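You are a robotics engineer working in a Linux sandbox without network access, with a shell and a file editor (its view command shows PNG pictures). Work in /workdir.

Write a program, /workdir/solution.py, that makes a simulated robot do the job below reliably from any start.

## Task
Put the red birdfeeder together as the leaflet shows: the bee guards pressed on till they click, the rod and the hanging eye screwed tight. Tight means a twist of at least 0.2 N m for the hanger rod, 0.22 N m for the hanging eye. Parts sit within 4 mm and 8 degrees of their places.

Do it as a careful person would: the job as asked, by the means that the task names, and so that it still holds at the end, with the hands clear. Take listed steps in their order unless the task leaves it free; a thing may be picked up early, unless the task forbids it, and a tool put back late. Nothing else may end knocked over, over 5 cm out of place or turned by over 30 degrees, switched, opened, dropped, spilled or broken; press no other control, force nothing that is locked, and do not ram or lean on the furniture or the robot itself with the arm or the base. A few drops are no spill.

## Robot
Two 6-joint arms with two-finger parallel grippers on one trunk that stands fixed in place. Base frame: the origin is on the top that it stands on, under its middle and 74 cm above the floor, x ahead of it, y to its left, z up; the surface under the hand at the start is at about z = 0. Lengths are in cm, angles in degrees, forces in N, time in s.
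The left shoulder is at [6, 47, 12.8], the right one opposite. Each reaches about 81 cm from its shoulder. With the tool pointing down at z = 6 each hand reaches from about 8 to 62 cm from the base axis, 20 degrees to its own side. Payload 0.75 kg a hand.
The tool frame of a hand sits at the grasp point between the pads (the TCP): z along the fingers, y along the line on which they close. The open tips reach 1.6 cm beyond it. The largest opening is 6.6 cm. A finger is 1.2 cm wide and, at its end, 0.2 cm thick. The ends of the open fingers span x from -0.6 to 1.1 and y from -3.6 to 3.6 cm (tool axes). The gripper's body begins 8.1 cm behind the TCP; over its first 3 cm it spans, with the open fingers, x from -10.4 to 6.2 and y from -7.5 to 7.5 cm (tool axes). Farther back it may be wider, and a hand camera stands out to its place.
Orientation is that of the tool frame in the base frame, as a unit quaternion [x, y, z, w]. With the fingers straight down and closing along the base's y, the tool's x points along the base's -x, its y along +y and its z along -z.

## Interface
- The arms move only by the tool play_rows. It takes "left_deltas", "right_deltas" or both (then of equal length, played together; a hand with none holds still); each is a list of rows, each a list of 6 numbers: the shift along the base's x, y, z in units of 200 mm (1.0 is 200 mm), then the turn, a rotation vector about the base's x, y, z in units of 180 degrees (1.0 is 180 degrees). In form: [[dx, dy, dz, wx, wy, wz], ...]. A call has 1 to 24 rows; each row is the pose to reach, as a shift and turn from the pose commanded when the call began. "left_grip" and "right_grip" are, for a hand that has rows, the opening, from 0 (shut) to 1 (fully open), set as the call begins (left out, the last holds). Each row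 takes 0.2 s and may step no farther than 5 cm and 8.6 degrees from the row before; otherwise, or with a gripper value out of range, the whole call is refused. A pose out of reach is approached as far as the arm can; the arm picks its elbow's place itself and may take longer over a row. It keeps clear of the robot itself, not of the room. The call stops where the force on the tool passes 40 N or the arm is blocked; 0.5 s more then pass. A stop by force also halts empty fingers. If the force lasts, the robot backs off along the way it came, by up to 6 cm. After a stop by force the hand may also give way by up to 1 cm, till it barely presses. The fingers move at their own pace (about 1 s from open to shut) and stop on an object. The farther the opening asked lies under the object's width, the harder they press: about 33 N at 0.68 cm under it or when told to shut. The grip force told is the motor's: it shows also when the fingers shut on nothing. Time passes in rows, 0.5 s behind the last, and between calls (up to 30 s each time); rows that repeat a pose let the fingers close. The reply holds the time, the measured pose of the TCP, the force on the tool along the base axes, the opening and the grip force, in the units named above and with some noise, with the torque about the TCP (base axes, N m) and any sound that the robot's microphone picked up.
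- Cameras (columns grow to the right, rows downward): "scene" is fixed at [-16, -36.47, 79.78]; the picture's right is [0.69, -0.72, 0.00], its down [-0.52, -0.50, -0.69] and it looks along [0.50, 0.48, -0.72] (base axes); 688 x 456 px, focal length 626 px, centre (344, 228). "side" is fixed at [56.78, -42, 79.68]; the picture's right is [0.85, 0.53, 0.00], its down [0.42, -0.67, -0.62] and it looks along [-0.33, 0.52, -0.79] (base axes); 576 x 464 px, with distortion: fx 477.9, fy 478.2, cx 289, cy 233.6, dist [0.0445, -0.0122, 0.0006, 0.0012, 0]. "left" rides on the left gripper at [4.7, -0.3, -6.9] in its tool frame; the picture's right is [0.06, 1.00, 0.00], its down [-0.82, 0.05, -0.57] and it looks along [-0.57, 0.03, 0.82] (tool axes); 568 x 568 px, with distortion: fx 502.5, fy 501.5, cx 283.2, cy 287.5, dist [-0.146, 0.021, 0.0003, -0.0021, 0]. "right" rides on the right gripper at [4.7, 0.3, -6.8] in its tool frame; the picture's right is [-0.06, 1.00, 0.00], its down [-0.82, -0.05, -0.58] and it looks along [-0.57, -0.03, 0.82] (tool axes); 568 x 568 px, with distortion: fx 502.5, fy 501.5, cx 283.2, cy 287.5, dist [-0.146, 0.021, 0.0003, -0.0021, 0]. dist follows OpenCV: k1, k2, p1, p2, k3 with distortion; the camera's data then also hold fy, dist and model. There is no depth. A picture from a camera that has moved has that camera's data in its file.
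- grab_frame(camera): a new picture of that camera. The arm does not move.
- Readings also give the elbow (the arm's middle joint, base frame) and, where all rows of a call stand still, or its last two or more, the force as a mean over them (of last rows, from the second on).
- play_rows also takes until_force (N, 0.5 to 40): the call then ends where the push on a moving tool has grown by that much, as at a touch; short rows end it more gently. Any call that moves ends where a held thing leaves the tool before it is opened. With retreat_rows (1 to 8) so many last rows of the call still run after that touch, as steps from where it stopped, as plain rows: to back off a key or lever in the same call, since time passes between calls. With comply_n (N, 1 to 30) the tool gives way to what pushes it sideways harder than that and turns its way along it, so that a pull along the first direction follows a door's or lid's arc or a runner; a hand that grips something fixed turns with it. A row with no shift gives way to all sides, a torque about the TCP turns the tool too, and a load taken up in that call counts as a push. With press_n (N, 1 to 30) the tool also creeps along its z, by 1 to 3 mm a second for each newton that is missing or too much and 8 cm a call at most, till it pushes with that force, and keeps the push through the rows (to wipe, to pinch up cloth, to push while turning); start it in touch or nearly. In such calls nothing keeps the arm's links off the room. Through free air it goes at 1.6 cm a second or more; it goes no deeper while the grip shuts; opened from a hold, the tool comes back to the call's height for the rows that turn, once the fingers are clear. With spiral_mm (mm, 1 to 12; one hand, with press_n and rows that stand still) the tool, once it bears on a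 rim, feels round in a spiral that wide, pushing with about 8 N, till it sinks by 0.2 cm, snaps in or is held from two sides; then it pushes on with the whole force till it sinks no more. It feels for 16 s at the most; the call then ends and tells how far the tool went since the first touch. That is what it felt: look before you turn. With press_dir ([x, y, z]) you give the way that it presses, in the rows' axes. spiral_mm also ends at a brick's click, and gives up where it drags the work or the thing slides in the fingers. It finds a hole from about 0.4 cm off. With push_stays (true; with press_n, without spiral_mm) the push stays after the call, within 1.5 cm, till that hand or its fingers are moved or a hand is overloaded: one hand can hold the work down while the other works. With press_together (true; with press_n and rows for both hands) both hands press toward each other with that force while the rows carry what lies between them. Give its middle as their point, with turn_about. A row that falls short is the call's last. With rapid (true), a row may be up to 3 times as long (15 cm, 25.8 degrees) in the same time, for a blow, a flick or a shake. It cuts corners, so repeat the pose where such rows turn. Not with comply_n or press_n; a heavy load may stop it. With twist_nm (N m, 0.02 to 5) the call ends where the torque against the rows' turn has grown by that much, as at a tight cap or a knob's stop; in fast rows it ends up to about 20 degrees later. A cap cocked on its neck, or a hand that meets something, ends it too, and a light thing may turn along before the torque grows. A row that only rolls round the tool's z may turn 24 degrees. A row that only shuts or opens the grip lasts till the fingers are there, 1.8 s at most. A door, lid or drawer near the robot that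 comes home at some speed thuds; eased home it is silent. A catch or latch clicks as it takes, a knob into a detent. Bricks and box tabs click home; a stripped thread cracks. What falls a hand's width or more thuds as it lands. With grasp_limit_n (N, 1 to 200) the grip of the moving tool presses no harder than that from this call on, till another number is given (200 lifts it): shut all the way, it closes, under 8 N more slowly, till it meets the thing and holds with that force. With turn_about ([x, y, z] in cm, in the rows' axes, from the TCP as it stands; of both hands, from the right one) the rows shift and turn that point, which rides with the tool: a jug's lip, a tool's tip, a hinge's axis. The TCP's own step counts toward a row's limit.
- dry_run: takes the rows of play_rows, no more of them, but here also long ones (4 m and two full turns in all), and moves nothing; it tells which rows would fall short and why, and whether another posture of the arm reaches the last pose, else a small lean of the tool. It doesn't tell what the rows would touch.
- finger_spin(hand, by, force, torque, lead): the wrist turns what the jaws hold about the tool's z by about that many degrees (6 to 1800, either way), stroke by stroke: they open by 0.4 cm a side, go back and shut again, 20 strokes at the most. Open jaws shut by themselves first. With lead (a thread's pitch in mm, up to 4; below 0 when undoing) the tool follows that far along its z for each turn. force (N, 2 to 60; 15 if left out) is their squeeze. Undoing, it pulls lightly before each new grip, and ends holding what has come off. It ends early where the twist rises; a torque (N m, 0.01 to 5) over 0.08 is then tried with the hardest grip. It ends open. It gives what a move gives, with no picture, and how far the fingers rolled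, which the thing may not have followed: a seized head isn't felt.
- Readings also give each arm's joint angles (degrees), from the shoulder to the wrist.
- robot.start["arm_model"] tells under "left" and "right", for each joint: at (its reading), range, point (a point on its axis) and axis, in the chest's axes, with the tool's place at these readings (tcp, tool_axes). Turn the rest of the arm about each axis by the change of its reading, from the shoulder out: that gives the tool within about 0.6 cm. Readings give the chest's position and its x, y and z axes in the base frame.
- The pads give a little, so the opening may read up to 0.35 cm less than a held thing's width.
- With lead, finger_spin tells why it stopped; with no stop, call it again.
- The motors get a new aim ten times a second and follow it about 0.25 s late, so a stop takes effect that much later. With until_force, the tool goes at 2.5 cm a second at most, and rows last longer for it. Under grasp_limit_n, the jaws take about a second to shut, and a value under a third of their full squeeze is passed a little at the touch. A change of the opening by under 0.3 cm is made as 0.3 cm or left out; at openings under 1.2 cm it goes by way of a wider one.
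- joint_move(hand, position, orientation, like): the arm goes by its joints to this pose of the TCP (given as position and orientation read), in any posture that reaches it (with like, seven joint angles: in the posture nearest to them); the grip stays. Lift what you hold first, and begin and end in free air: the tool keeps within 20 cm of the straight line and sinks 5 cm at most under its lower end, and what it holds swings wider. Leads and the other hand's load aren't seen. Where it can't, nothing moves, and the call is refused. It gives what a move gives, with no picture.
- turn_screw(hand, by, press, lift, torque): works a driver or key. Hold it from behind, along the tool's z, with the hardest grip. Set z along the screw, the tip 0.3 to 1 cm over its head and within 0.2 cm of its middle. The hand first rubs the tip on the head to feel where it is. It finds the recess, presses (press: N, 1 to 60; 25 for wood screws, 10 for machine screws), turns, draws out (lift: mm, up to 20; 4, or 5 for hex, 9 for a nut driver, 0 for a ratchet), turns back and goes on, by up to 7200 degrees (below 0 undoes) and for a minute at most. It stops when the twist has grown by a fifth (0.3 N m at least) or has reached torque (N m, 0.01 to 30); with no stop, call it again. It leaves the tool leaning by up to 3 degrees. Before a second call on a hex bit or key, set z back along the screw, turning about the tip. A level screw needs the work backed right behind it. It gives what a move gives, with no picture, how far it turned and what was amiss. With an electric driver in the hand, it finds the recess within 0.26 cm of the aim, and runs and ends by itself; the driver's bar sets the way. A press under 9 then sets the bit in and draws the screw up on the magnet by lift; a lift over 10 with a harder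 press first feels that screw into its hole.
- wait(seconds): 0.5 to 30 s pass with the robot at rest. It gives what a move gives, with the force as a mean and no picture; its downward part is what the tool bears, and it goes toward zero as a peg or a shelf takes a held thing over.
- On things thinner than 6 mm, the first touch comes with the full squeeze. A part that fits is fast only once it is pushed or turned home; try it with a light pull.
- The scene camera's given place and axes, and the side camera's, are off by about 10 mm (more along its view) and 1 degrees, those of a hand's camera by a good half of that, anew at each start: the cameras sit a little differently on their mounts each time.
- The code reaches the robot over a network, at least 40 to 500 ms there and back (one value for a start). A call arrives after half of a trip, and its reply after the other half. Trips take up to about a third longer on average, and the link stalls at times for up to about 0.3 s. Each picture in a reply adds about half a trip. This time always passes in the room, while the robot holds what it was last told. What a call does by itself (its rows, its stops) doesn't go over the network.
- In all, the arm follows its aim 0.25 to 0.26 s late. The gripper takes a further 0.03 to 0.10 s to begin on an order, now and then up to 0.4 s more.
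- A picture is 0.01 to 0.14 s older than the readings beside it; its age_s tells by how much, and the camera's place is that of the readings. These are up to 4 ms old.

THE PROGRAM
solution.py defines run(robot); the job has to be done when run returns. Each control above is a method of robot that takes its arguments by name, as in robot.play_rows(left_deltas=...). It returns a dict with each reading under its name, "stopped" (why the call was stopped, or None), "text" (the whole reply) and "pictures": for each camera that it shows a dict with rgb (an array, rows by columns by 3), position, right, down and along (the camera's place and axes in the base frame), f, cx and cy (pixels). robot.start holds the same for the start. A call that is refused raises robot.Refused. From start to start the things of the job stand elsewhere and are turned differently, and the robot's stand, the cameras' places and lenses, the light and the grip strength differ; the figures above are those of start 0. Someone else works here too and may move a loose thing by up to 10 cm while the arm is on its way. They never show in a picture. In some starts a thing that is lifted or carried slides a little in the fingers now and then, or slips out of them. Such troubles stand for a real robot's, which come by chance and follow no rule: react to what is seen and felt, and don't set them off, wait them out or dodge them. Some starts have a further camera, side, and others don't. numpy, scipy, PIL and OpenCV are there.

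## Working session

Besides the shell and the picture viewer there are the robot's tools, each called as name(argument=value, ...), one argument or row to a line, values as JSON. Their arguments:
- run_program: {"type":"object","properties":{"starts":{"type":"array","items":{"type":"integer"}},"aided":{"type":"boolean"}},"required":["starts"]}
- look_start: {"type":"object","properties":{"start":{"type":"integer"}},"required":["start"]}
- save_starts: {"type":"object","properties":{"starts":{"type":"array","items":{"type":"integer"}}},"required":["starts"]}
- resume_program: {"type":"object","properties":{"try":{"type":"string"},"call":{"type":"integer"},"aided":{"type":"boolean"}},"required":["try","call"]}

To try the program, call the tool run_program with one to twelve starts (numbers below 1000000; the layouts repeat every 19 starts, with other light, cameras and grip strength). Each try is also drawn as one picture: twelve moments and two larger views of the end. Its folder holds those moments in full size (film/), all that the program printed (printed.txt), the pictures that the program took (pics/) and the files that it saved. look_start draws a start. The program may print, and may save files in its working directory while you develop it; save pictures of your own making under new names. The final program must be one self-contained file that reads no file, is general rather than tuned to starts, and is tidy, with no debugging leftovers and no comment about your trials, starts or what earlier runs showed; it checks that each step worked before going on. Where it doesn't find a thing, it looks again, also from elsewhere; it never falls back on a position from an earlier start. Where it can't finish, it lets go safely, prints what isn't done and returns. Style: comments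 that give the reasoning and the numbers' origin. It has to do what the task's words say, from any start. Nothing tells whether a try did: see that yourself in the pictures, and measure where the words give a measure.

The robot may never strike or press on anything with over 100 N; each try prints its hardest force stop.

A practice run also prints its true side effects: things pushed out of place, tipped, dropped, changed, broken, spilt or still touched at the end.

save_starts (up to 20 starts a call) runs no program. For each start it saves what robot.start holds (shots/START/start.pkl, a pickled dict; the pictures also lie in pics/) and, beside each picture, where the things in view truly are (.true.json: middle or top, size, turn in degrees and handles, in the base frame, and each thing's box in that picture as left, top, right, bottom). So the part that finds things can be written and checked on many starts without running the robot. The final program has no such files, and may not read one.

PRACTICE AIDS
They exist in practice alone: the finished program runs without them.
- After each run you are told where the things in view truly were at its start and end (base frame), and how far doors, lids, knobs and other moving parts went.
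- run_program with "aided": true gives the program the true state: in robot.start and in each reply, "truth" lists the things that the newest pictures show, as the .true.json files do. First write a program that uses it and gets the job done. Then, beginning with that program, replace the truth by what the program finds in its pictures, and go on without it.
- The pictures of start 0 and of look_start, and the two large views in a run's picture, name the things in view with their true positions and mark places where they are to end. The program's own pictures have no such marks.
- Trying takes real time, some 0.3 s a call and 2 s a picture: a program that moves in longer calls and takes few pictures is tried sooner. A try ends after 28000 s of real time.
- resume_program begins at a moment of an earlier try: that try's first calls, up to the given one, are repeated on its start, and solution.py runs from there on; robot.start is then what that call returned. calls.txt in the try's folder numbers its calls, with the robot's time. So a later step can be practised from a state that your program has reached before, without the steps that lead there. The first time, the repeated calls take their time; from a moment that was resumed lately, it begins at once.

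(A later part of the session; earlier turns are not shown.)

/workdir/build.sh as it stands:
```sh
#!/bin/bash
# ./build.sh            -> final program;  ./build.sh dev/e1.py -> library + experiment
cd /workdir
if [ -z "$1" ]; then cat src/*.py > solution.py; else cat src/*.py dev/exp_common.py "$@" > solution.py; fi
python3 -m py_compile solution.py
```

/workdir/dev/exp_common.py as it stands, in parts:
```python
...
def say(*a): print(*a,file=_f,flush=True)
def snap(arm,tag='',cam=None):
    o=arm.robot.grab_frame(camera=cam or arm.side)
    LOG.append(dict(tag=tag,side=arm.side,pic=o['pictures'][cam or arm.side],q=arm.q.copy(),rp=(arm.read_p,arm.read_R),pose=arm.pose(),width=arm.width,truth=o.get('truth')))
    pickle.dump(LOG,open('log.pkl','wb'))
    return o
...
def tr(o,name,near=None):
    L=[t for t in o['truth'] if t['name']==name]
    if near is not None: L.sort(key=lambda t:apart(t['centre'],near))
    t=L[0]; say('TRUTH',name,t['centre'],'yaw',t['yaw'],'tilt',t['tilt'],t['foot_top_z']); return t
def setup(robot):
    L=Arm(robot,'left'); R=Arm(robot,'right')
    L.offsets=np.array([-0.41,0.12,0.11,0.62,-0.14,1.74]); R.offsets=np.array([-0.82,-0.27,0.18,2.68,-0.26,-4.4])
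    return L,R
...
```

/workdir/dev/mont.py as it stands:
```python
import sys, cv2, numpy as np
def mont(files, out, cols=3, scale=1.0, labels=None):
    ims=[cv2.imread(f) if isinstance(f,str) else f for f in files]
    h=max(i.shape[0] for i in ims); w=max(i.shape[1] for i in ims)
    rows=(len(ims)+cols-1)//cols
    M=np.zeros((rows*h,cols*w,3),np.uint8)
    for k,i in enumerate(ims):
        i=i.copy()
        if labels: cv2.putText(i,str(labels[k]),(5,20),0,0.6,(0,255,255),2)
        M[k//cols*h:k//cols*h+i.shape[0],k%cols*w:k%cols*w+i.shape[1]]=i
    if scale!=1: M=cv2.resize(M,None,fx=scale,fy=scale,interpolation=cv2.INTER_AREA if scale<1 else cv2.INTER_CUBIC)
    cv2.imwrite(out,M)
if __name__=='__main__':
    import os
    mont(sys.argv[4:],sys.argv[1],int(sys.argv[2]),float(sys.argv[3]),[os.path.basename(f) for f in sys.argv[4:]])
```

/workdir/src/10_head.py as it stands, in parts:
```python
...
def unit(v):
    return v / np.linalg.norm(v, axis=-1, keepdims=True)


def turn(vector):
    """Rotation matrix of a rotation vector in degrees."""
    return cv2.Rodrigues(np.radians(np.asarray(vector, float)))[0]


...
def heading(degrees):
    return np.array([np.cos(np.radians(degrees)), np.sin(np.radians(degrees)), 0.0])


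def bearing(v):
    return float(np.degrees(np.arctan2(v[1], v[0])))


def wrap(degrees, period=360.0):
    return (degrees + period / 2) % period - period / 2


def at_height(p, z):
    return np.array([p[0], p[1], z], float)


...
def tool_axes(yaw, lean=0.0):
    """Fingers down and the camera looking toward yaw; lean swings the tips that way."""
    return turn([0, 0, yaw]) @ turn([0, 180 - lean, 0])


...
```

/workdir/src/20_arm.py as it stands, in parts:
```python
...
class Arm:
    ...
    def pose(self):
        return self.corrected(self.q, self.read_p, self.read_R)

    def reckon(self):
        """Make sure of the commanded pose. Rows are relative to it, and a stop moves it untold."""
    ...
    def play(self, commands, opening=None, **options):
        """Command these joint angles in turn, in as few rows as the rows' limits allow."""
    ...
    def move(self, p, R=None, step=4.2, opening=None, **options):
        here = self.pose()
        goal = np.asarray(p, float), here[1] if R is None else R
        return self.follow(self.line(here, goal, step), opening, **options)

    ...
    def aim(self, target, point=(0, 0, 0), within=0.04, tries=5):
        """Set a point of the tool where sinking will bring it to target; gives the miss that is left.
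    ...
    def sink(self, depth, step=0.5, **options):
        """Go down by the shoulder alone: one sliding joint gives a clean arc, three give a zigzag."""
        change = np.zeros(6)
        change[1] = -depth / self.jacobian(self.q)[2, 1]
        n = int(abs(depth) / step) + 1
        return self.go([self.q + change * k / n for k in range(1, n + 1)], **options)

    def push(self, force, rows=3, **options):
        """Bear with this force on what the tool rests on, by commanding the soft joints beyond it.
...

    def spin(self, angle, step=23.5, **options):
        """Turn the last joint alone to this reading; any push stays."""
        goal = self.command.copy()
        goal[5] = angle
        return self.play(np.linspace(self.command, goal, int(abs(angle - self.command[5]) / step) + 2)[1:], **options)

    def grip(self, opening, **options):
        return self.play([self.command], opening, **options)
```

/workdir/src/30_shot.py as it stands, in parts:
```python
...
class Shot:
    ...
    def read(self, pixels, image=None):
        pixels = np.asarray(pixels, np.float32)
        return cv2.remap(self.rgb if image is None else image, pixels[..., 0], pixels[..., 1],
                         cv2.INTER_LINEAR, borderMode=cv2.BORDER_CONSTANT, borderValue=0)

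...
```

View /workdir/dev/out/a.png

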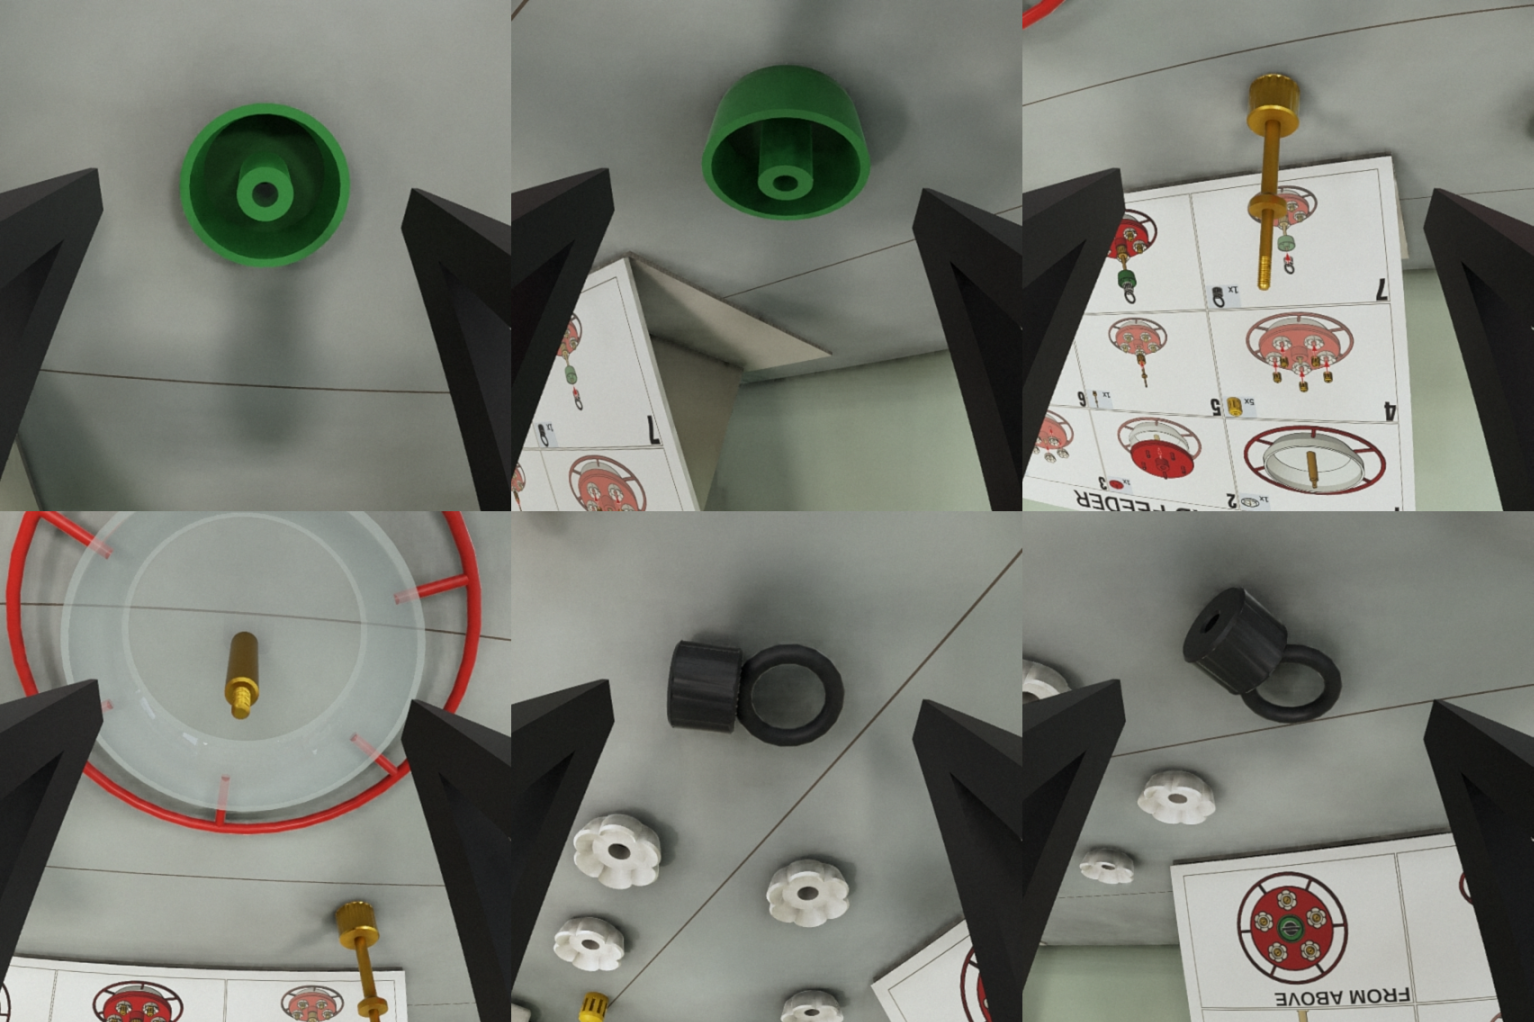

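```bash
cd /workdir && python3 - <<'EOF'
s=open('/workdir/src/20_arm.py').read()
s=s.replace('''    def spin(self''','''    def bear(self, force):
        """Push, and make good once or twice what the reading shows to be missing along the push."""
        asked = np.array(force, float)
        for _ in range(3):
            reply = self.push(asked)
            missing = (force + self.force) @ unit(asked)
            if reply["stopped"] or abs(missing) < 2.5:
                break
            asked += missing * unit(asked)
        return reply

    def spin(self''')
open('/workdir/src/20_arm.py','w').write(s)
EOF
cat > dev/e7.py <<'EOF'
def both(o,name='hanger rod',ref='nectar dish'):
    try:
        a=tr(o,name); b=tr(o,ref); say('REL',wrap(a['yaw']-b['yaw'])); return np.array(b['centre'])
    except IndexError: say('unseen'); return None
def seat(L,D,z):
    top=at_height(D,z); Q=tool_axes(bearing(-L.pose()[1][:,0]))
    L.move(top+[0,0,0.8],Q); L.sink(L.pose()[0][2]-top[2]); L.aim(at_height(D,L.pose()[0][2]),within=0.1,tries=2)
    return L.grip(0)
def take(A,c,z,Q,w,hover=8):
    A.move(at_height(c,hover),Q,opening=w); A.move(at_height(c,z+0.8),Q); A.aim(at_height(c,z),within=0.08,tries=2); A.sink(A.pose()[0][2]-z)
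    A.grip(0); p,R=A.pose(); say('held off',(at_height(c,0)-p)@R); 
    return p,R
def run(robot):
    L,R=setup(robot)
    L.command=L.q+[0,-1,-0.5,0,0,0]; L.reckon()
    o=L.grip(3.0); D=both(o)
    o=seat(L,D,13.3); both(o)
    o=L.bear([0,0,-22]); both(o)
    for k in range(5):
        o=L.spin(L.command[5]-10,step=3,twist_nm=0.3); both(o); say('J6',L.q[5],L.command[5],L.torque)
        o=L.play([L.command]*3); say(L.torque)
        if abs(L.torque[2])>0.33: break
    L.push([0,0,0],rows=1); o=L.grip(4.0); D=both(o)
    L.move(L.pose()[0]+[0,0,7]); L.reckon()
    # moat
    M=np.array([51.4,45.4,0]); Q=tool_axes(0)
    L.move(at_height(M,20),Q); p,Rr=take(L,M,3.0,Q,6.6); foot=(M-p)@Rr
    L.move(at_height(M,10),Q); snap(L,'moat held'); L.move(at_height(M,21),Q); Q=tool_axes(-50); L.move(at_height(D,21.5),Q); L.move(at_height(D,20.7),Q); L.sink(0.5)
    L.aim(at_height(D,16.5),foot); o=snap(L,'moat over'); tr(o,'ant moat'); both(o)
    o=L.sink(1.6,until_force=6); tr(o,'ant moat'); snap(L,'moat in')
    o=L.move(at_height(L.pose()[0],16),Q,step=0.5,until_force=6); tr(o,'ant moat'); both(o)
    o=L.grip(6.6); tr(o,'ant moat'); L.move(at_height(D,21)); L.reckon(); o=snap(L,'moat on'); D=both(o)
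    # eye
    e=tr(o,'hanging eye'); a=heading(e['yaw']-90); ring=np.array(e['centre'])+0.85*a
    Q=tool_axes(bearing(a),-32); g=ring-0.9*Q[:,2]
    L.move(at_height([38,12],21),tool_axes(bearing(a))); L.move(at_height(g,10),Q); snap(L,'eye above')
    p,Rr=take(L,g,g[2],Q,5.5,6); foot=(ring-3.45*a-p)@Rr; snap(L,'eye held')
    o=L.move(at_height(g,10),Q); tr(o,'hanging eye')
    S=np.array([44,40,0]); L.move([46,15,12],Q); L.move([46,36,12],tool_axes(-10)); Q=tool_axes(-10,53)
    o=L.move(S+[0,0,3]-Q@foot,Q); tr(o,'hanging eye'); snap(L,'eye up')
    o=L.move(S+[0,0,-0.3]-Q@foot,Q,step=0.5,until_force=5); tr(o,'hanging eye')
    o=L.grip(5.5); tr(o,'hanging eye'); L.move(L.pose()[0]-3*Q[:,2]+[0,0,2]); L.move(S+[0,0,10],tool_axes(-10)); L.reckon(); o=snap(L,'eye stands'); e=tr(o,'hanging eye')
    S=at_height(e['centre'],0); Q=tool_axes(80)
    p,Rr=take(L,S,2.1,Q,5,9); foot=(S-p)@Rr; o=snap(L,'eye gripped'); tr(o,'hanging eye')
    L.move(at_height(S,10),Q); snap(L,'eye lifted'); L.move(at_height(S,21),Q); Q=tool_axes(115); L.move(at_height(D,20.6),Q); L.move(at_height(D,19.8),Q); L.sink(0.5)
    L.aim(at_height(D,16.5),foot); o=snap(L,'eye over'); both(o,'hanging eye','hanger rod')
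    o=L.sink(2,until_force=6); both(o,'hanging eye','hanger rod'); snap(L,'eye in')
    z=L.pose()[0][2]
    for cyc in range(2):
        L.bear([0,0,-10])
        o=L.spin(-170,twist_nm=0.12); D=both(o,'hanging eye','hanger rod'); both(o); say('J6',L.q[5],L.torque)
        if o['stopped']: break
        z=L.pose()[0][2]
        L.push([0,0,0],rows=1)
        L.grip(4.6); L.spin(170); snap(L,'regrip'); seat(L,D,z)
EOF
./build.sh dev/e7.py
```

```text
(no output)
```

resume_program(
  try="runs/012_start0",
  call=170,
  aided=true,
)

```text
start 0: the program ran to its end; ended at 405 s after 105 calls; force stops 0; side effects: hf eye is still touched; picture: runs/013_start0/film.png
truly, at the start (base frame, cm): nectar dish middle [28.1, 19.8, 3.4], turned -5.0 degrees; feeder cover middle [35.0, 43.7, 1.5], turned 90.0 degrees; feeder flower middle [19.9, 4.1, 0.7], turned -106.0 degrees; feeder flower middle [53.5, -11.8, 0.7], turned -121.0 degrees; feeder flower middle [40.1, -12.5, 0.7], turned -47.0 degrees; feeder flower middle [46.6, -3.1, 0.7], turned -19.0 degrees; feeder flower middle [38.8, -5.3, 0.7], turned -101.0 degrees; ant moat middle [51.4, 45.4, 1.3], turned 118.0 degrees; bee guard middle [31.4, 5.7, 0.9], turned -106.0 degrees; bee guard middle [18.1, -3.0, 0.9], turned -1.0 degrees; bee guard middle [26.8, -13.6, 0.9], turned -170.0 degrees; bee guard middle [42.7, -19.5, 0.9], turned 169.0 degrees; bee guard middle [32.5, -10.8, 0.9], turned -152.0 degrees; hanger rod middle [46.8, 28.6, 5.5], turned 54.0 degrees; hanging eye middle [39.7, 3.8, 1.2], turned 116.0 degrees; foam sieve middle [24.0, -28.0, 1.4], turned -90.0 degrees
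truly, at the end (base frame, cm): nectar dish middle [26.6, 20.9, 3.4], turned 27.0 degrees; feeder cover middle [26.6, 20.8, 4.1], turned 80.0 degrees; feeder flower middle [27.2, 15.8, 4.5], turned -123.0 degrees; feeder flower middle [53.5, -11.8, 0.7], turned -121.0 degrees; feeder flower middle [40.1, -12.5, 0.7], turned -47.0 degrees; feeder flower middle [46.6, -3.1, 0.7], turned -19.0 degrees; feeder flower middle [38.8, -5.3, 0.7], turned -101.0 degrees; ant moat middle [26.6, 20.8, 14.0], turned 59.0 degrees; bee guard middle [27.3, 15.9, 5.5], turned -129.0 degrees; bee guard middle [18.1, -3.0, 0.9], turned -1.0 degrees; bee guard middle [26.8, -13.6, 0.9], turned -170.0 degrees; bee guard middle [42.7, -19.5, 0.9], turned 169.0 degrees; bee guard middle [32.5, -10.8, 0.9], turned -152.0 degrees; hanger rod middle [26.6, 20.9, 11.0], turned 52.0 degrees; hanging eye middle [26.6, 20.8, 18.0], turned 159.0 degrees; foam sieve middle [24.0, -28.0, 1.4], turned -90.0 degrees
```

```bash
cd /workdir && cat runs/013_start0/log.txt | cut -c1-190 | sed 's/stopped in row.*//'
```

```text
    253.7 l 1 [27.26 20.67 13.06] tilt [-0.41  0.72] yaw 116 F [-0.1 -1.4 -0.3] Tz -0.04 w 2.96 
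TRUTH hanger rod [27.1, 20.7, 11.0] yaw 72.0 tilt 0 [5.5, 16.5]
TRUTH nectar dish [27.1, 20.7, 3.4] yaw 37.0 tilt 0 [0.0, 6.9]
REL 35.0
    254.7 l 1 [27.13 20.58 14.21] tilt [ 0.02 -0.11] yaw 116 F [ 0.7 -0.3 -1.1] Tz -0.04 w 2.96 
    255.9 l 2 [27.14 20.49 13.49] tilt [-0.86  0.87] yaw 115 F [-0.7  2.7  0. ] Tz 0.00 w 2.96 
    256.9 l 1 [27.18 20.67 13.49] tilt [-0.7   1.32] yaw 115 F [ 0.   1.1 -1.1] Tz -0.02 w 2.96 
    258.1 l 1 [27.18 20.66 13.49] tilt [-0.7   1.32] yaw 115 F [ 0.4 -0.2  0.8] Tz 0.02 w 1.66 
TRUTH hanger rod [27.1, 20.7, 11.0] yaw 72.0 tilt 0 [5.5, 16.5]
TRUTH nectar dish [27.1, 20.7, 3.4] yaw 37.0 tilt 0 [0.0, 6.9]
REL 35.0
    259.9 l 5 [27.15 20.69 13.48] tilt [-0.53  0.94] yaw 115 F [ 2.8 -4.1 19.3] Tz 0.07 w 1.66 
    261.6 l 5 [27.13 20.71 13.47] tilt [-0.44  0.88] yaw 115 F [ 3.9 -4.1 22.9] Tz 0.01 w 1.66 
TRUTH hanger rod [27.1, 20.7, 11.0] yaw 72.0 tilt 0 [5.5, 16.5]
TRUTH nectar dish [27.1, 20.7, 3.4] yaw 37.0 tilt 0 [0.0, 6.9]
REL 35.0
    264.0 l 4 [27.12 20.76 13.34] tilt [-0.6   0.92] yaw 106 F [ 1.9 -3.7 22.9] Tz 0.19 w 1.66 {'twist_nm': 0.3}
TRUTH hanger rod [27.1, 20.7, 11.0] yaw 68.0 tilt 0 [5.5, 16.5]
TRUTH nectar dish [27.1, 20.7, 3.4] yaw 37.0 tilt 0 [0.0, 6.9]
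REL 31.0
J6 155.6 154.9576789139002 [-0.01  0.    0.19]
    265.4 l 3 [27.12 20.77 13.33] tilt [-0.59  0.92] yaw 106 F [ 1.5 -4.6 24.9] Tz 0.12 w 1.66 
[-0.05  0.04  0.12]
    267.0 l 4 [27.1  20.83 13.19] tilt [-0.81  1.07] yaw 96 F [ 3.1 -2.5 18. ] Tz 0.16 w 1.69 {'twist_nm': 0.3}
TRUTH hanger rod [27.0, 20.8, 11.0] yaw 67.0 tilt 0 [5.5, 16.5]
TRUTH nectar dish [27.0, 20.8, 3.4] yaw 36.0 tilt 0 [0.0, 6.9]
REL 31.0
J6 145.3 144.9576789139002 [-0.04 -0.14  0.16]
    268.4 l 3 [27.09 20.83 13.18] tilt [-0.81  1.07] yaw 96 F [ 1.9 -2.8 20.1] Tz 0.10 w 1.69 
[-0.1  -0.19  0.1 ]
    270.0 l 4 [27.08 20.89 13.01] tilt [-0.93  1.51] yaw 86 F [ 2.1 -2.1 17.5] Tz 0.13 w 1.66 {'twist_nm': 0.3}
TRUTH hanger rod [27.0, 20.8, 11.0] yaw 67.0 tilt 0 [5.5, 16.5]
TRUTH nectar dish [27.0, 20.8, 3.4] yaw 36.0 tilt 0 [0.0, 6.9]
REL 31.0
J6 135.6 134.9576789139002 [-0.05 -0.1   0.13]
    271.4 l 3 [27.08 20.89 13.01] tilt [-1.09  1.51] yaw 86 F [ 1.  -1.6 19.3] Tz 0.14 w 1.66 
[-0.08 -0.06  0.14]
    273.4 l 4 [27.03 20.96 12.97] tilt [-1.26  1.44] yaw 76 F [ 1.8 -1.8 16.4] Tz 0.32 w 1.66 {'twist_nm': 0.3}
TRUTH hanger rod [26.9, 20.8, 11.0] yaw 63.0 tilt 0 [5.5, 16.5]
TRUTH nectar dish [26.9, 20.8, 3.4] yaw 35.0 tilt 0 [0.0, 6.9]
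REL 28.0
J6 125.4 124.9576789139002 [-0.1  -0.13  0.32]
    274.7 l 3 [27.02 20.96 12.97] tilt [-1.24  1.6 ] yaw 76 F [ 0.1 -1.4 17.4] Tz 0.19 w 1.66 
[-0.1  -0.2   0.19]
    277.1 l 4 [27.01 21.03 12.91] tilt [-1.24  1.68] yaw 67 F [ 1.6 -2.8 18.6] Tz 0.27 w 1.66 {'twist_nm': 0.3}
TRUTH hanger rod [26.8, 20.9, 11.0] yaw 59.0 tilt 0 [5.5, 16.5]
TRUTH nectar dish [26.8, 20.9, 3.4] yaw 33.0 tilt 0 [0.0, 6.9]
REL 26.0
J6 116.1 114.9576789139002 [0.   0.03 0.27]
    278.5 l 3 [27.   21.03 12.9 ] tilt [-1.24  1.68] yaw 66 F [ 2.  -1.9 19.4] Tz 0.19 w 1.66 
[-0.03  0.02  0.19]
    279.9 l 3 [26.93 21.12 13.07] tilt [-1.32  2.04] yaw 66 F [-1.5  1.1 -4.2] Tz 0.05 w 1.66 
    281.3 l 1 [26.98 21.09 13.09] tilt [-1.22  2.1 ] yaw 66 F [ 0.6  0.7 -0.4] Tz 0.05 w 3.95 
TRUTH hanger rod [26.8, 21.0, 11.0] yaw 58.0 tilt 0 [5.5, 16.5]
TRUTH nectar dish [26.8, 21.0, 3.4] yaw 32.0 tilt 0 [0.0, 6.9]
REL 26.0
    282.5 l 2 [27.07 20.88 20.71] tilt [-0.97  1.44] yaw 66 F [ 0.8  0.2 -1.1] Tz 0.03 w 3.95 
    286.1 l 9 [51.04 45.28 19.41] tilt [-0.45  0.08] yaw 0 F [-5.  -0.8 -1.4] Tz 0.05 w 3.95 
    287.5 l 3 [51.54 45.43  8.23] tilt [-0.33 -0.01] yaw -0 F [-0.4 -0.3  1. ] Tz 0.04 w 6.55 
    288.8 l 2 [51.44 45.37  3.64] tilt [ 0.24 -0.21] yaw -0 F [ 0.  -0.1  1.3] Tz -0.03 w 6.55 
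    289.7 l 1 [51.58 45.49  3.55] tilt [0.47 0.13] yaw -0 F [-0.4 -0.1  1.6] Tz 0.00 w 6.55 
    290.7 l 1 [51.45 45.39  3.47] tilt [ 0.36 -0.09] yaw -0 F [ 0.6  0.5 -0.2] Tz -0.05 w 6.55 
    291.7 l 1 [51.28 45.35  2.99] tilt [-0.45 -0.2 ] yaw 0 F [-1.3  0.4 -0.1] Tz -0.01 w 6.55 
    293.6 l 1 [51.24 45.35  2.94] tilt [-0.68 -0.08] yaw 0 F [-1.2 -0.3  2.6] Tz -0.03 w 4.86 
held off [-0.2   0.05  2.94]
    295.0 l 2 [51.43 45.36  9.92] tilt [ 0.01 -0.13] yaw -0 F [ 0.3 -1.3 -2. ] Tz 0.07 w 4.86 
    296.8 l 3 [51.18 45.49 21.  ] tilt [0.12 0.19] yaw 0 F [ 0.1 -0.5 -1.2] Tz -0.01 w 4.84 
    299.4 l 9 [27.22 20.53 21.92] tilt [ 0.03 -0.46] yaw -50 F [-1.4  2.2 -2.4] Tz -0.05 w 4.84 
    300.4 l 1 [26.78 21.07 20.82] tilt [-0.18 -0.11] yaw -50 F [ 1.9 -1.9  1.6] Tz -0.06 w 4.84 
    301.6 l 2 [26.81 21.12 20.18] tilt [-0.19  0.66] yaw -50 F [0.1 0.3 1.7] Tz -0.05 w 4.84 
    302.6 l 1 [26.51 21.11 19.99] tilt [-1.07  0.96] yaw -50 F [-1.   0.1  0.7] Tz -0.04 w 4.84 
    303.6 l 1 [26.62 21.12 19.94] tilt [-0.61  1.12] yaw -50 F [-0.1  0.5  0.7] Tz -0.04 w 4.84 
TRUTH ant moat [26.6, 21.1, 18.2] yaw 67.0 tilt 0 [16.9, 19.6]
TRUTH hanger rod [26.8, 21.0, 11.0] yaw 58.0 tilt 0 [5.5, 16.5]
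TRUTH nectar dish [26.8, 21.0, 3.4] yaw 32.0 tilt 0 [0.0, 6.9]
REL 26.0
    305.6 l 4 [26.76 20.91 18.52] tilt [-2.02  2.95] yaw -50 F [0.6 0.  1.4] Tz -0.03 w 4.84 {'until_force': 6}
TRUTH ant moat [26.7, 20.9, 16.8] yaw 67.0 tilt 2 [15.4, 18.2]
    308.0 l 6 [26.83 20.95 16.13] tilt [-0.38  0.26] yaw -50 F [ 1.5 -1.6  1.8] Tz -0.03 w 4.84 {'until_force': 6}
TRUTH ant moat [26.8, 20.9, 14.4] yaw 67.0 tilt 1 [13.1, 15.8]
TRUTH hanger rod [26.8, 21.0, 11.0] yaw 58.0 tilt 0 [5.5, 16.5]
TRUTH nectar dish [26.8, 21.0, 3.4] yaw 32.0 tilt 0 [0.0, 6.9]
REL 26.0
    309.2 l 1 [26.88 20.9  16.12] tilt [-0.38  0.  ] yaw -49 F [ 1.5 -2.   0.6] Tz 0.00 w 6.6 
TRUTH ant moat [26.8, 21.0, 14.0] yaw 65.0 tilt 0 [12.7, 15.3]
    310.4 l 2 [26.82 21.09 20.91] tilt [-0.34  0.1 ] yaw -49 F [-0.4 -0.6 -0.4] Tz -0.06 w 6.6 
TRUTH hanger rod [26.8, 21.0, 11.0] yaw 58.0 tilt 0 [5.5, 16.5]
TRUTH nectar dish [26.8, 21.0, 3.4] yaw 32.0 tilt 0 [0.0, 6.9]
REL 26.0
TRUTH hanging eye [39.7, 3.8, 1.2] yaw 116.0 tilt 90 [0.0, 2.5]
    314.9 l 11 [37.87 11.91 20.73] tilt [-0.1   0.44] yaw 25 F [-2.8  3.5 -1.7] Tz -0.04 w 6.6 
    316.7 l 5 [41.23  4.58  9.69] tilt [-26.83 -13.37] yaw 26 F [-4.8  4.4 -0.8] Tz -0.03 w 6.6 
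    318.6 l 1 [40.64  4.13  5.34] tilt [-27.91 -13.2 ] yaw 27 F [ 6.5 -5.6 -0.3] Tz -0.01 w 5.51 
    319.6 l 1 [40.97  4.01  3.44] tilt [-26.92 -13.89] yaw 25 F [-0.2 -0.5  0.6] Tz 0.01 w 5.51 
    320.6 l 1 [41.08  4.37  2.78] tilt [-26.89 -12.77] yaw 26 F [ 2.7 -2.3  0.5] Tz 0.06 w 5.51 
    321.8 l 1 [40.95  4.44  2.59] tilt [-27.24 -12.62] yaw 26 F [ 4.4 -4.1 -0.8] Tz 0.03 w 5.51 
    323.0 l 2 [40.83  4.54  2.19] tilt [-27.55 -12.57] yaw 26 F [ 2.6 -1.8  0. ] Tz 0.03 w 5.51 
    324.4 l 1 [40.81  4.63  2.35] tilt [-27.89 -12.51] yaw 26 F [-2.1  0.6  1.4] Tz -0.02 w 3.2 
held off [-1.22 -0.3   2.  ]
    326.2 l 2 [41.08  4.41  9.6 ] tilt [-26.94 -13.36] yaw 26 F [-2.1  2.3 -1.2] Tz -0.01 w 3.2 
TRUTH hanging eye [39.9, 3.7, 8.9] yaw 122.0 tilt 89 [7.6, 10.2]
    327.6 l 3 [46.37 14.81 12.3 ] tilt [-27.21 -13.58] yaw 27 F [ 2.7 -1.6 -0.7] Tz 0.03 w 3.2 
    329.8 l 7 [45.   36.47 12.42] tilt [ 0.15 -0.13] yaw -11 F [ 3.4 -1.8 -0.1] Tz 0.06 w 3.2 
    332.3 l 8 [43.33 40.18  7.36] tilt [45.11 -8.29] yaw -11 F [ 0.3 -0.4  1.3] Tz 0.01 w 3.2 
TRUTH hanging eye [44.1, 39.9, 6.1] yaw 79.0 tilt 7 [3.3, 8.9]
    335.6 l 8 [43.42 40.37  3.98] tilt [45.59 -8.29] yaw -10 F [-0.9  0.8  0.4] Tz 0.03 w 3.2 {'until_force': 5} 
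TRUTH hanging eye [44.1, 40.1, 2.7] yaw 80.0 tilt 9 [-0.1, 5.6]
    336.8 l 1 [43.42 40.33  3.98] tilt [45.58 -8.34] yaw -10 F [-0.3  0.5  0.5] Tz 0.01 w 5.51 
TRUTH hanging eye [43.8, 39.9, 2.6] yaw 82.0 tilt 0 [0.0, 5.2]
    338.0 l 2 [41.2  40.64  8.3 ] tilt [45.97 -8.7 ] yaw -11 F [ 2.7 -1.1 -1.8] Tz -0.02 w 5.51 
    340.6 l 8 [43.99 39.08  9.83] tilt [-0.36 -2.14] yaw -11 F [-3.   0.3 -0.4] Tz -0.02 w 5.51 
TRUTH hanging eye [43.8, 39.9, 2.6] yaw 82.0 tilt 0 [0.0, 5.2]
    345.5 l 13 [43.33 40.    8.69] tilt [-0.61  0.15] yaw 80 F [ 0.6 -0.7  1.5] Tz -0.02 w 4.99 
    346.7 l 2 [43.87 39.92  3.06] tilt [0.11 0.06] yaw 80 F [1.  0.1 1.2] Tz 0.01 w 4.99 
    347.7 l 1 [44.05 39.88  2.84] tilt [ 0.51 -0.06] yaw 80 F [-0.4 -0.3  0.4] Tz -0.04 w 4.99 
    348.9 l 2 [43.84 39.86  2.11] tilt [-0.47 -0.13] yaw 81 F [ 0.  -0.3  1.3] Tz 0.00 w 4.99 
    350.2 l 1 [43.82 39.82  2.  ] tilt [-0.64 -0.11] yaw 81 F [0.6 0.  5. ] Tz -0.03 w 2.39 
held off [-0.09  0.01  2.  ]
TRUTH hanging eye [43.8, 39.9, 2.6] yaw 82.0 tilt 0 [0.0, 5.2]
    352.1 l 2 [43.78 40.04  9.94] tilt [-0.06  0.01] yaw 80 F [ 0.8 -1.  -2. ] Tz 0.05 w 2.39 
    353.9 l 3 [43.51 40.03 21.05] tilt [0.36 0.16] yaw 80 F [ 0.8 -0.4 -1.5] Tz -0.04 w 2.39 
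    356.1 l 7 [26.45 20.83 20.68] tilt [-0.29  0.07] yaw 115 F [-0.9  2.7 -1.5] Tz -0.04 w 2.39 
    357.1 l 1 [26.97 21.1  19.86] tilt [0.38 0.05] yaw 116 F [-0.3 -0.4  1.7] Tz 0.08 w 2.39 
    358.2 l 2 [27.08 21.08 19.19] tilt [-0.11  0.77] yaw 116 F [-1.3 -0.5  0.4] Tz 0.04 w 2.39 
    359.2 l 1 [26.82 20.97 19.  ] tilt [-1.19  0.79] yaw 116 F [-1.2  0.5 -0.3] Tz 0.06 w 2.39 
    360.2 l 1 [26.78 21.   18.96] tilt [-1.38  0.91] yaw 116 F [-2.   1.7 -0.7] Tz 0.03 w 2.39 
    361.2 l 1 [26.88 20.93 18.94] tilt [-1.19  0.79] yaw 116 F [-1.1  1.7 -0.7] Tz 0.03 w 2.39 
TRUTH hanging eye [26.7, 21.1, 19.5] yaw 117.0 tilt 2 [16.9, 22.1]
TRUTH hanger rod [26.8, 21.0, 11.0] yaw 58.0 tilt 0 [5.5, 16.5]
REL 59.0
    363.6 l 5 [27.09 20.66 17.71] tilt [-2.55  2.48] yaw 116 F [-0.7  0.7 -0.2] Tz 0.04 w 2.39 {'until_force': 6} 
TRUTH hanging eye [26.9, 20.8, 18.3] yaw 117.0 tilt 4 [15.6, 21.0]
TRUTH hanger rod [26.8, 21.0, 11.0] yaw 58.0 tilt 0 [5.5, 16.5]
REL 59.0
    365.8 l 5 [27.09 20.67 17.71] tilt [-2.77  2.77] yaw 116 F [-1.8  1.6  0.8] Tz -0.02 w 2.39 
    367.6 l 5 [27.05 20.68 17.63] tilt [-3.    3.05] yaw 116 F [-1.6 -0.5  9.9] Tz 0.01 w 2.39 
    372.6 l 15 [27.06 20.7  17.28] tilt [-3.28  2.87] yaw 142 F [-1.1 -1.   6. ] Tz 0.07 w 2.39 {'twist_nm': 0.12}
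TRUTH hanging eye [26.8, 20.9, 18.1] yaw 140.0 tilt 0 [15.5, 20.7]
TRUTH hanger rod [26.7, 20.9, 11.0] yaw 58.0 tilt 0 [5.5, 16.5]
REL 82.0
TRUTH hanger rod [26.7, 20.9, 11.0] yaw 58.0 tilt 0 [5.5, 16.5]
TRUTH nectar dish [26.7, 20.9, 3.4] yaw 33.0 tilt 0 [0.0, 6.9]
REL 25.0
J6 -169.3 [ 0.   -0.23  0.07]
    374.0 l 3 [27.14 20.63 17.56] tilt [-3.22  2.99] yaw 141 F [ 0.   0.  -4.8] Tz -0.05 w 2.37 
    375.2 l 1 [27.22 20.53 17.88] tilt [-2.76  2.58] yaw 141 F [-0.6  0.3 -2. ] Tz 0.03 w 4.58 
    379.1 l 15 [27.24 20.51 18.08] tilt [-2.47  2.28] yaw 120 F [-0.2  0.5 -1.2] Tz 0.00 w 4.58 
    380.5 l 1 [26.71 20.95 18.16] tilt [-0.2   0.03] yaw 121 F [ 1.7 -2.7  0.9] Tz -0.05 w 4.58 
    381.7 l 2 [26.74 20.84 17.2 ] tilt [-0.91  1.1 ] yaw 121 F [0.  0.1 0.4] Tz -0.02 w 4.58 
    383.1 l 1 [26.76 20.87 17.18] tilt [-0.85  1.2 ] yaw 121 F [-0.2  0.7  1.9] Tz -0.02 w 2.47 
    384.9 l 5 [26.78 20.88 17.17] tilt [-0.85  1.2 ] yaw 121 F [1.  0.6 5.8] Tz -0.01 w 2.47 
    386.6 l 5 [26.81 20.93 17.14] tilt [-0.73  1.4 ] yaw 121 F [1.1 0.8 9.9] Tz 0.01 w 2.47 
    392.8 l 15 [26.47 21.14 16.97] tilt [-1.66  1.94] yaw 141 F [-3.3  2.6  8. ] Tz 0.07 w 2.47 {'twist_nm': 0.12}
TRUTH hanging eye [26.6, 21.0, 18.0] yaw 160.0 tilt 0 [15.4, 20.6]
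TRUTH hanger rod [26.6, 21.0, 11.0] yaw 52.0 tilt 0 [5.5, 16.5]
REL 108.0
TRUTH hanger rod [26.6, 21.0, 11.0] yaw 52.0 tilt 0 [5.5, 16.5]
TRUTH nectar dish [26.5, 21.0, 3.5] yaw 27.0 tilt 0 [0.0, 7.0]
REL 25.0
J6 -169.2 [ 0.   -0.08  0.07]
    394.2 l 3 [26.5  21.03 17.03] tilt [-1.62  1.69] yaw 140 F [-2.4  1.1 -4.5] Tz 0.06 w 2.47 
    395.4 l 1 [26.62 20.96 17.09] tilt [-1.19  1.53] yaw 140 F [-1.5  0.3 -1.6] Tz 0.00 w 4.58 
    399.2 l 15 [26.68 20.84 17.32] tilt [-1.03  1.32] yaw 120 F [-0.8  1.8 -1.3] Tz -0.05 w 4.58 
    400.8 l 1 [26.73 20.97 17.81] tilt [-0.06 -0.19] yaw 120 F [ 1.9 -2.9  1. ] Tz 0.01 w 4.58 
    402.0 l 2 [26.85 20.85 16.87] tilt [-0.75  0.89] yaw 120 F [ 0.1 -0.4  0.4] Tz 0.05 w 4.58 
    403.0 l 1 [26.55 20.99 16.79] tilt [-1.55  1.35] yaw 120 F [0.4 0.2 0.7] Tz 0.02 w 4.58 
    404.4 l 1 [26.53 21.02 16.76] tilt [-1.64  1.41] yaw 120 F [-0.5  0.5  2.2] Tz 0.02 w 2.39 
```

```bash
cd /workdir/dev && cat > look1.py <<'EOF'
from lib import *
L=pickle.load(open(sys.argv[1]+'/log.pkl','rb'))
if len(sys.argv)>3: L=[L[int(i)] for i in sys.argv[3:]]
mont([v['pic']['rgb'][...,::-1].copy() for v in L],'out/a.png',4,float(sys.argv[2]),[v['tag'] for v in L])
EOF
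python3 look1.py ../runs/013_start0 0.65
```

```text
(no output)
```

View /workdir/dev/out/a.png

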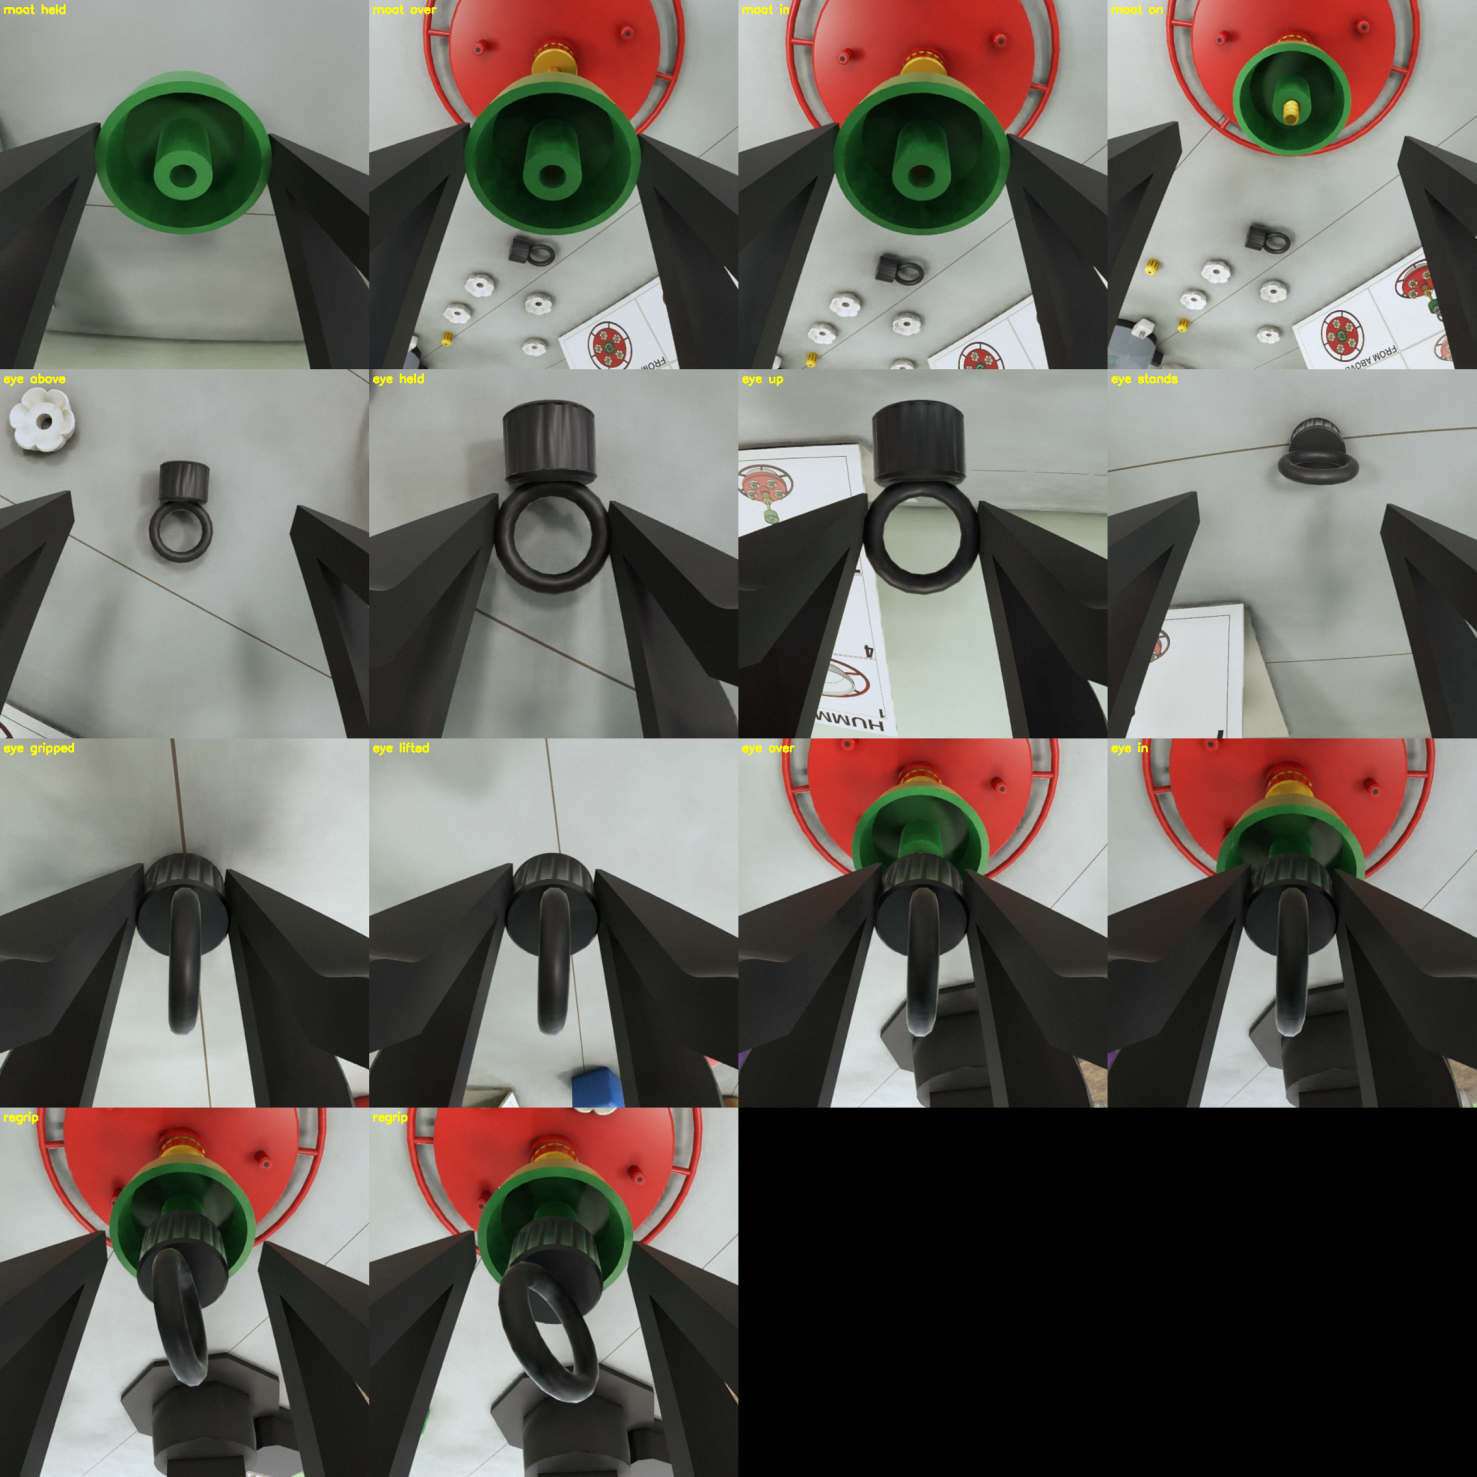

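```bash
cd /workdir
cat > dev/e8.py <<'EOF'
def both(o,name='hanger rod',ref='nectar dish'):
    L=[t for t in o['truth'] if t['name']==name]; M=[t for t in o['truth'] if t['name']==ref]
    if L and M: say('          ->',L[0]['yaw'],L[0]['foot_top_z'],M[0]['yaw'],M[0]['centre'],M[0]['tilt'],'REL',wrap(L[0]['yaw']-M[0]['yaw']),'ff',o['left_finger_force']); return np.array(M[0]['centre'])
def run(robot):
    L,R=setup(robot)
    L.command=L.q+[0,-1,-0.5,0,0,0]; L.reckon()
    o=L.grip(4.0); D=both(o); Q=tool_axes(115)
    L.move(at_height(D,10),Q); L.aim(at_height(D,L.pose()[0][2]),within=0.1,tries=2); snap(L,'10')
    o=L.move(at_height(D,7.7),Q,step=0.4,until_force=6); both(o); snap(L,'low')
    L.move(at_height(D,9.6),Q); L.move(at_height(D,8.9),Q); L.aim(at_height(D,L.pose()[0][2]),within=0.1,tries=2)
    o=L.grip(0); both(o); snap(L,'grip')
    for f in (6,11,16,22):
        o=L.bear([0,0,-f]); both(o)
        for k in range(3):
            o=L.spin(L.command[5]-15,step=3,twist_nm=0.45); both(o)
    L.push([0,0,0],rows=1); o=L.grip(4.0); D=both(o); snap(L,'end')
EOF
./build.sh dev/e8.py; python3 - <<'EOF'
import pickle
for s in (0,4,7):
    st,V=pickle.load(open(f'/workdir/runs/005_start{s}/log.pkl','rb'))
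    print(s,[(v['side'][0],v['read'][v['side']+'_grip_width'],v['read'][v['side']+'_finger_force']) for v in V if v['read'][v['side']+'_grip_width']<1])
EOF
```

```text
0 [('r', 0.0, 25.9), ('l', 0.0, 25.6)]
4 [('r', 0.0, 25.9), ('l', 0.0, 25.8)]
7 [('r', 0.0, 25.9), ('l', 0.0, 25.8)]
```

resume_program(
  try="runs/012_start0",
  call=170,
  aided=true,
)

```text
start 0: the program ran to its end; ended at 310 s after 37 calls; force stops 0; side effects: none; picture: runs/014_start0/film.png
truly, at the start (base frame, cm): nectar dish middle [28.1, 19.8, 3.4], turned -5.0 degrees; feeder cover middle [35.0, 43.7, 1.5], turned 90.0 degrees; feeder flower middle [19.9, 4.1, 0.7], turned -106.0 degrees; feeder flower middle [53.5, -11.8, 0.7], turned -121.0 degrees; feeder flower middle [40.1, -12.5, 0.7], turned -47.0 degrees; feeder flower middle [46.6, -3.1, 0.7], turned -19.0 degrees; feeder flower middle [38.8, -5.3, 0.7], turned -101.0 degrees; ant moat middle [51.4, 45.4, 1.3], turned 118.0 degrees; bee guard middle [31.4, 5.7, 0.9], turned -106.0 degrees; bee guard middle [18.1, -3.0, 0.9], turned -1.0 degrees; bee guard middle [26.8, -13.6, 0.9], turned -170.0 degrees; bee guard middle [42.7, -19.5, 0.9], turned 169.0 degrees; bee guard middle [32.5, -10.8, 0.9], turned -152.0 degrees; hanger rod middle [46.8, 28.6, 5.5], turned 54.0 degrees; hanging eye middle [39.7, 3.8, 1.2], turned 116.0 degrees; foam sieve middle [24.0, -28.0, 1.4], turned -90.0 degrees
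truly, at the end (base frame, cm): nectar dish middle [27.1, 21.1, 3.4], turned -120.0 degrees; feeder cover middle [27.0, 21.1, 4.1], turned -67.0 degrees; feeder flower middle [23.8, 24.9, 4.4], turned 91.0 degrees; feeder flower middle [53.5, -11.8, 0.7], turned -121.0 degrees; feeder flower middle [40.1, -12.5, 0.7], turned -47.0 degrees; feeder flower middle [46.6, -3.1, 0.7], turned -19.0 degrees; feeder flower middle [38.8, -5.3, 0.7], turned -101.0 degrees; ant moat middle [51.4, 45.4, 1.3], turned 118.0 degrees; bee guard middle [23.7, 24.9, 5.5], turned 85.0 degrees; bee guard middle [18.1, -3.0, 0.9], turned -1.0 degrees; bee guard middle [26.8, -13.6, 0.9], turned -170.0 degrees; bee guard middle [42.7, -19.5, 0.9], turned 169.0 degrees; bee guard middle [32.5, -10.8, 0.9], turned -152.0 degrees; hanger rod middle [27.1, 21.1, 11.0], turned -99.0 degrees; hanging eye middle [39.7, 3.8, 1.2], turned 116.0 degrees; foam sieve middle [24.0, -28.0, 1.4], turned -90.0 degrees
```

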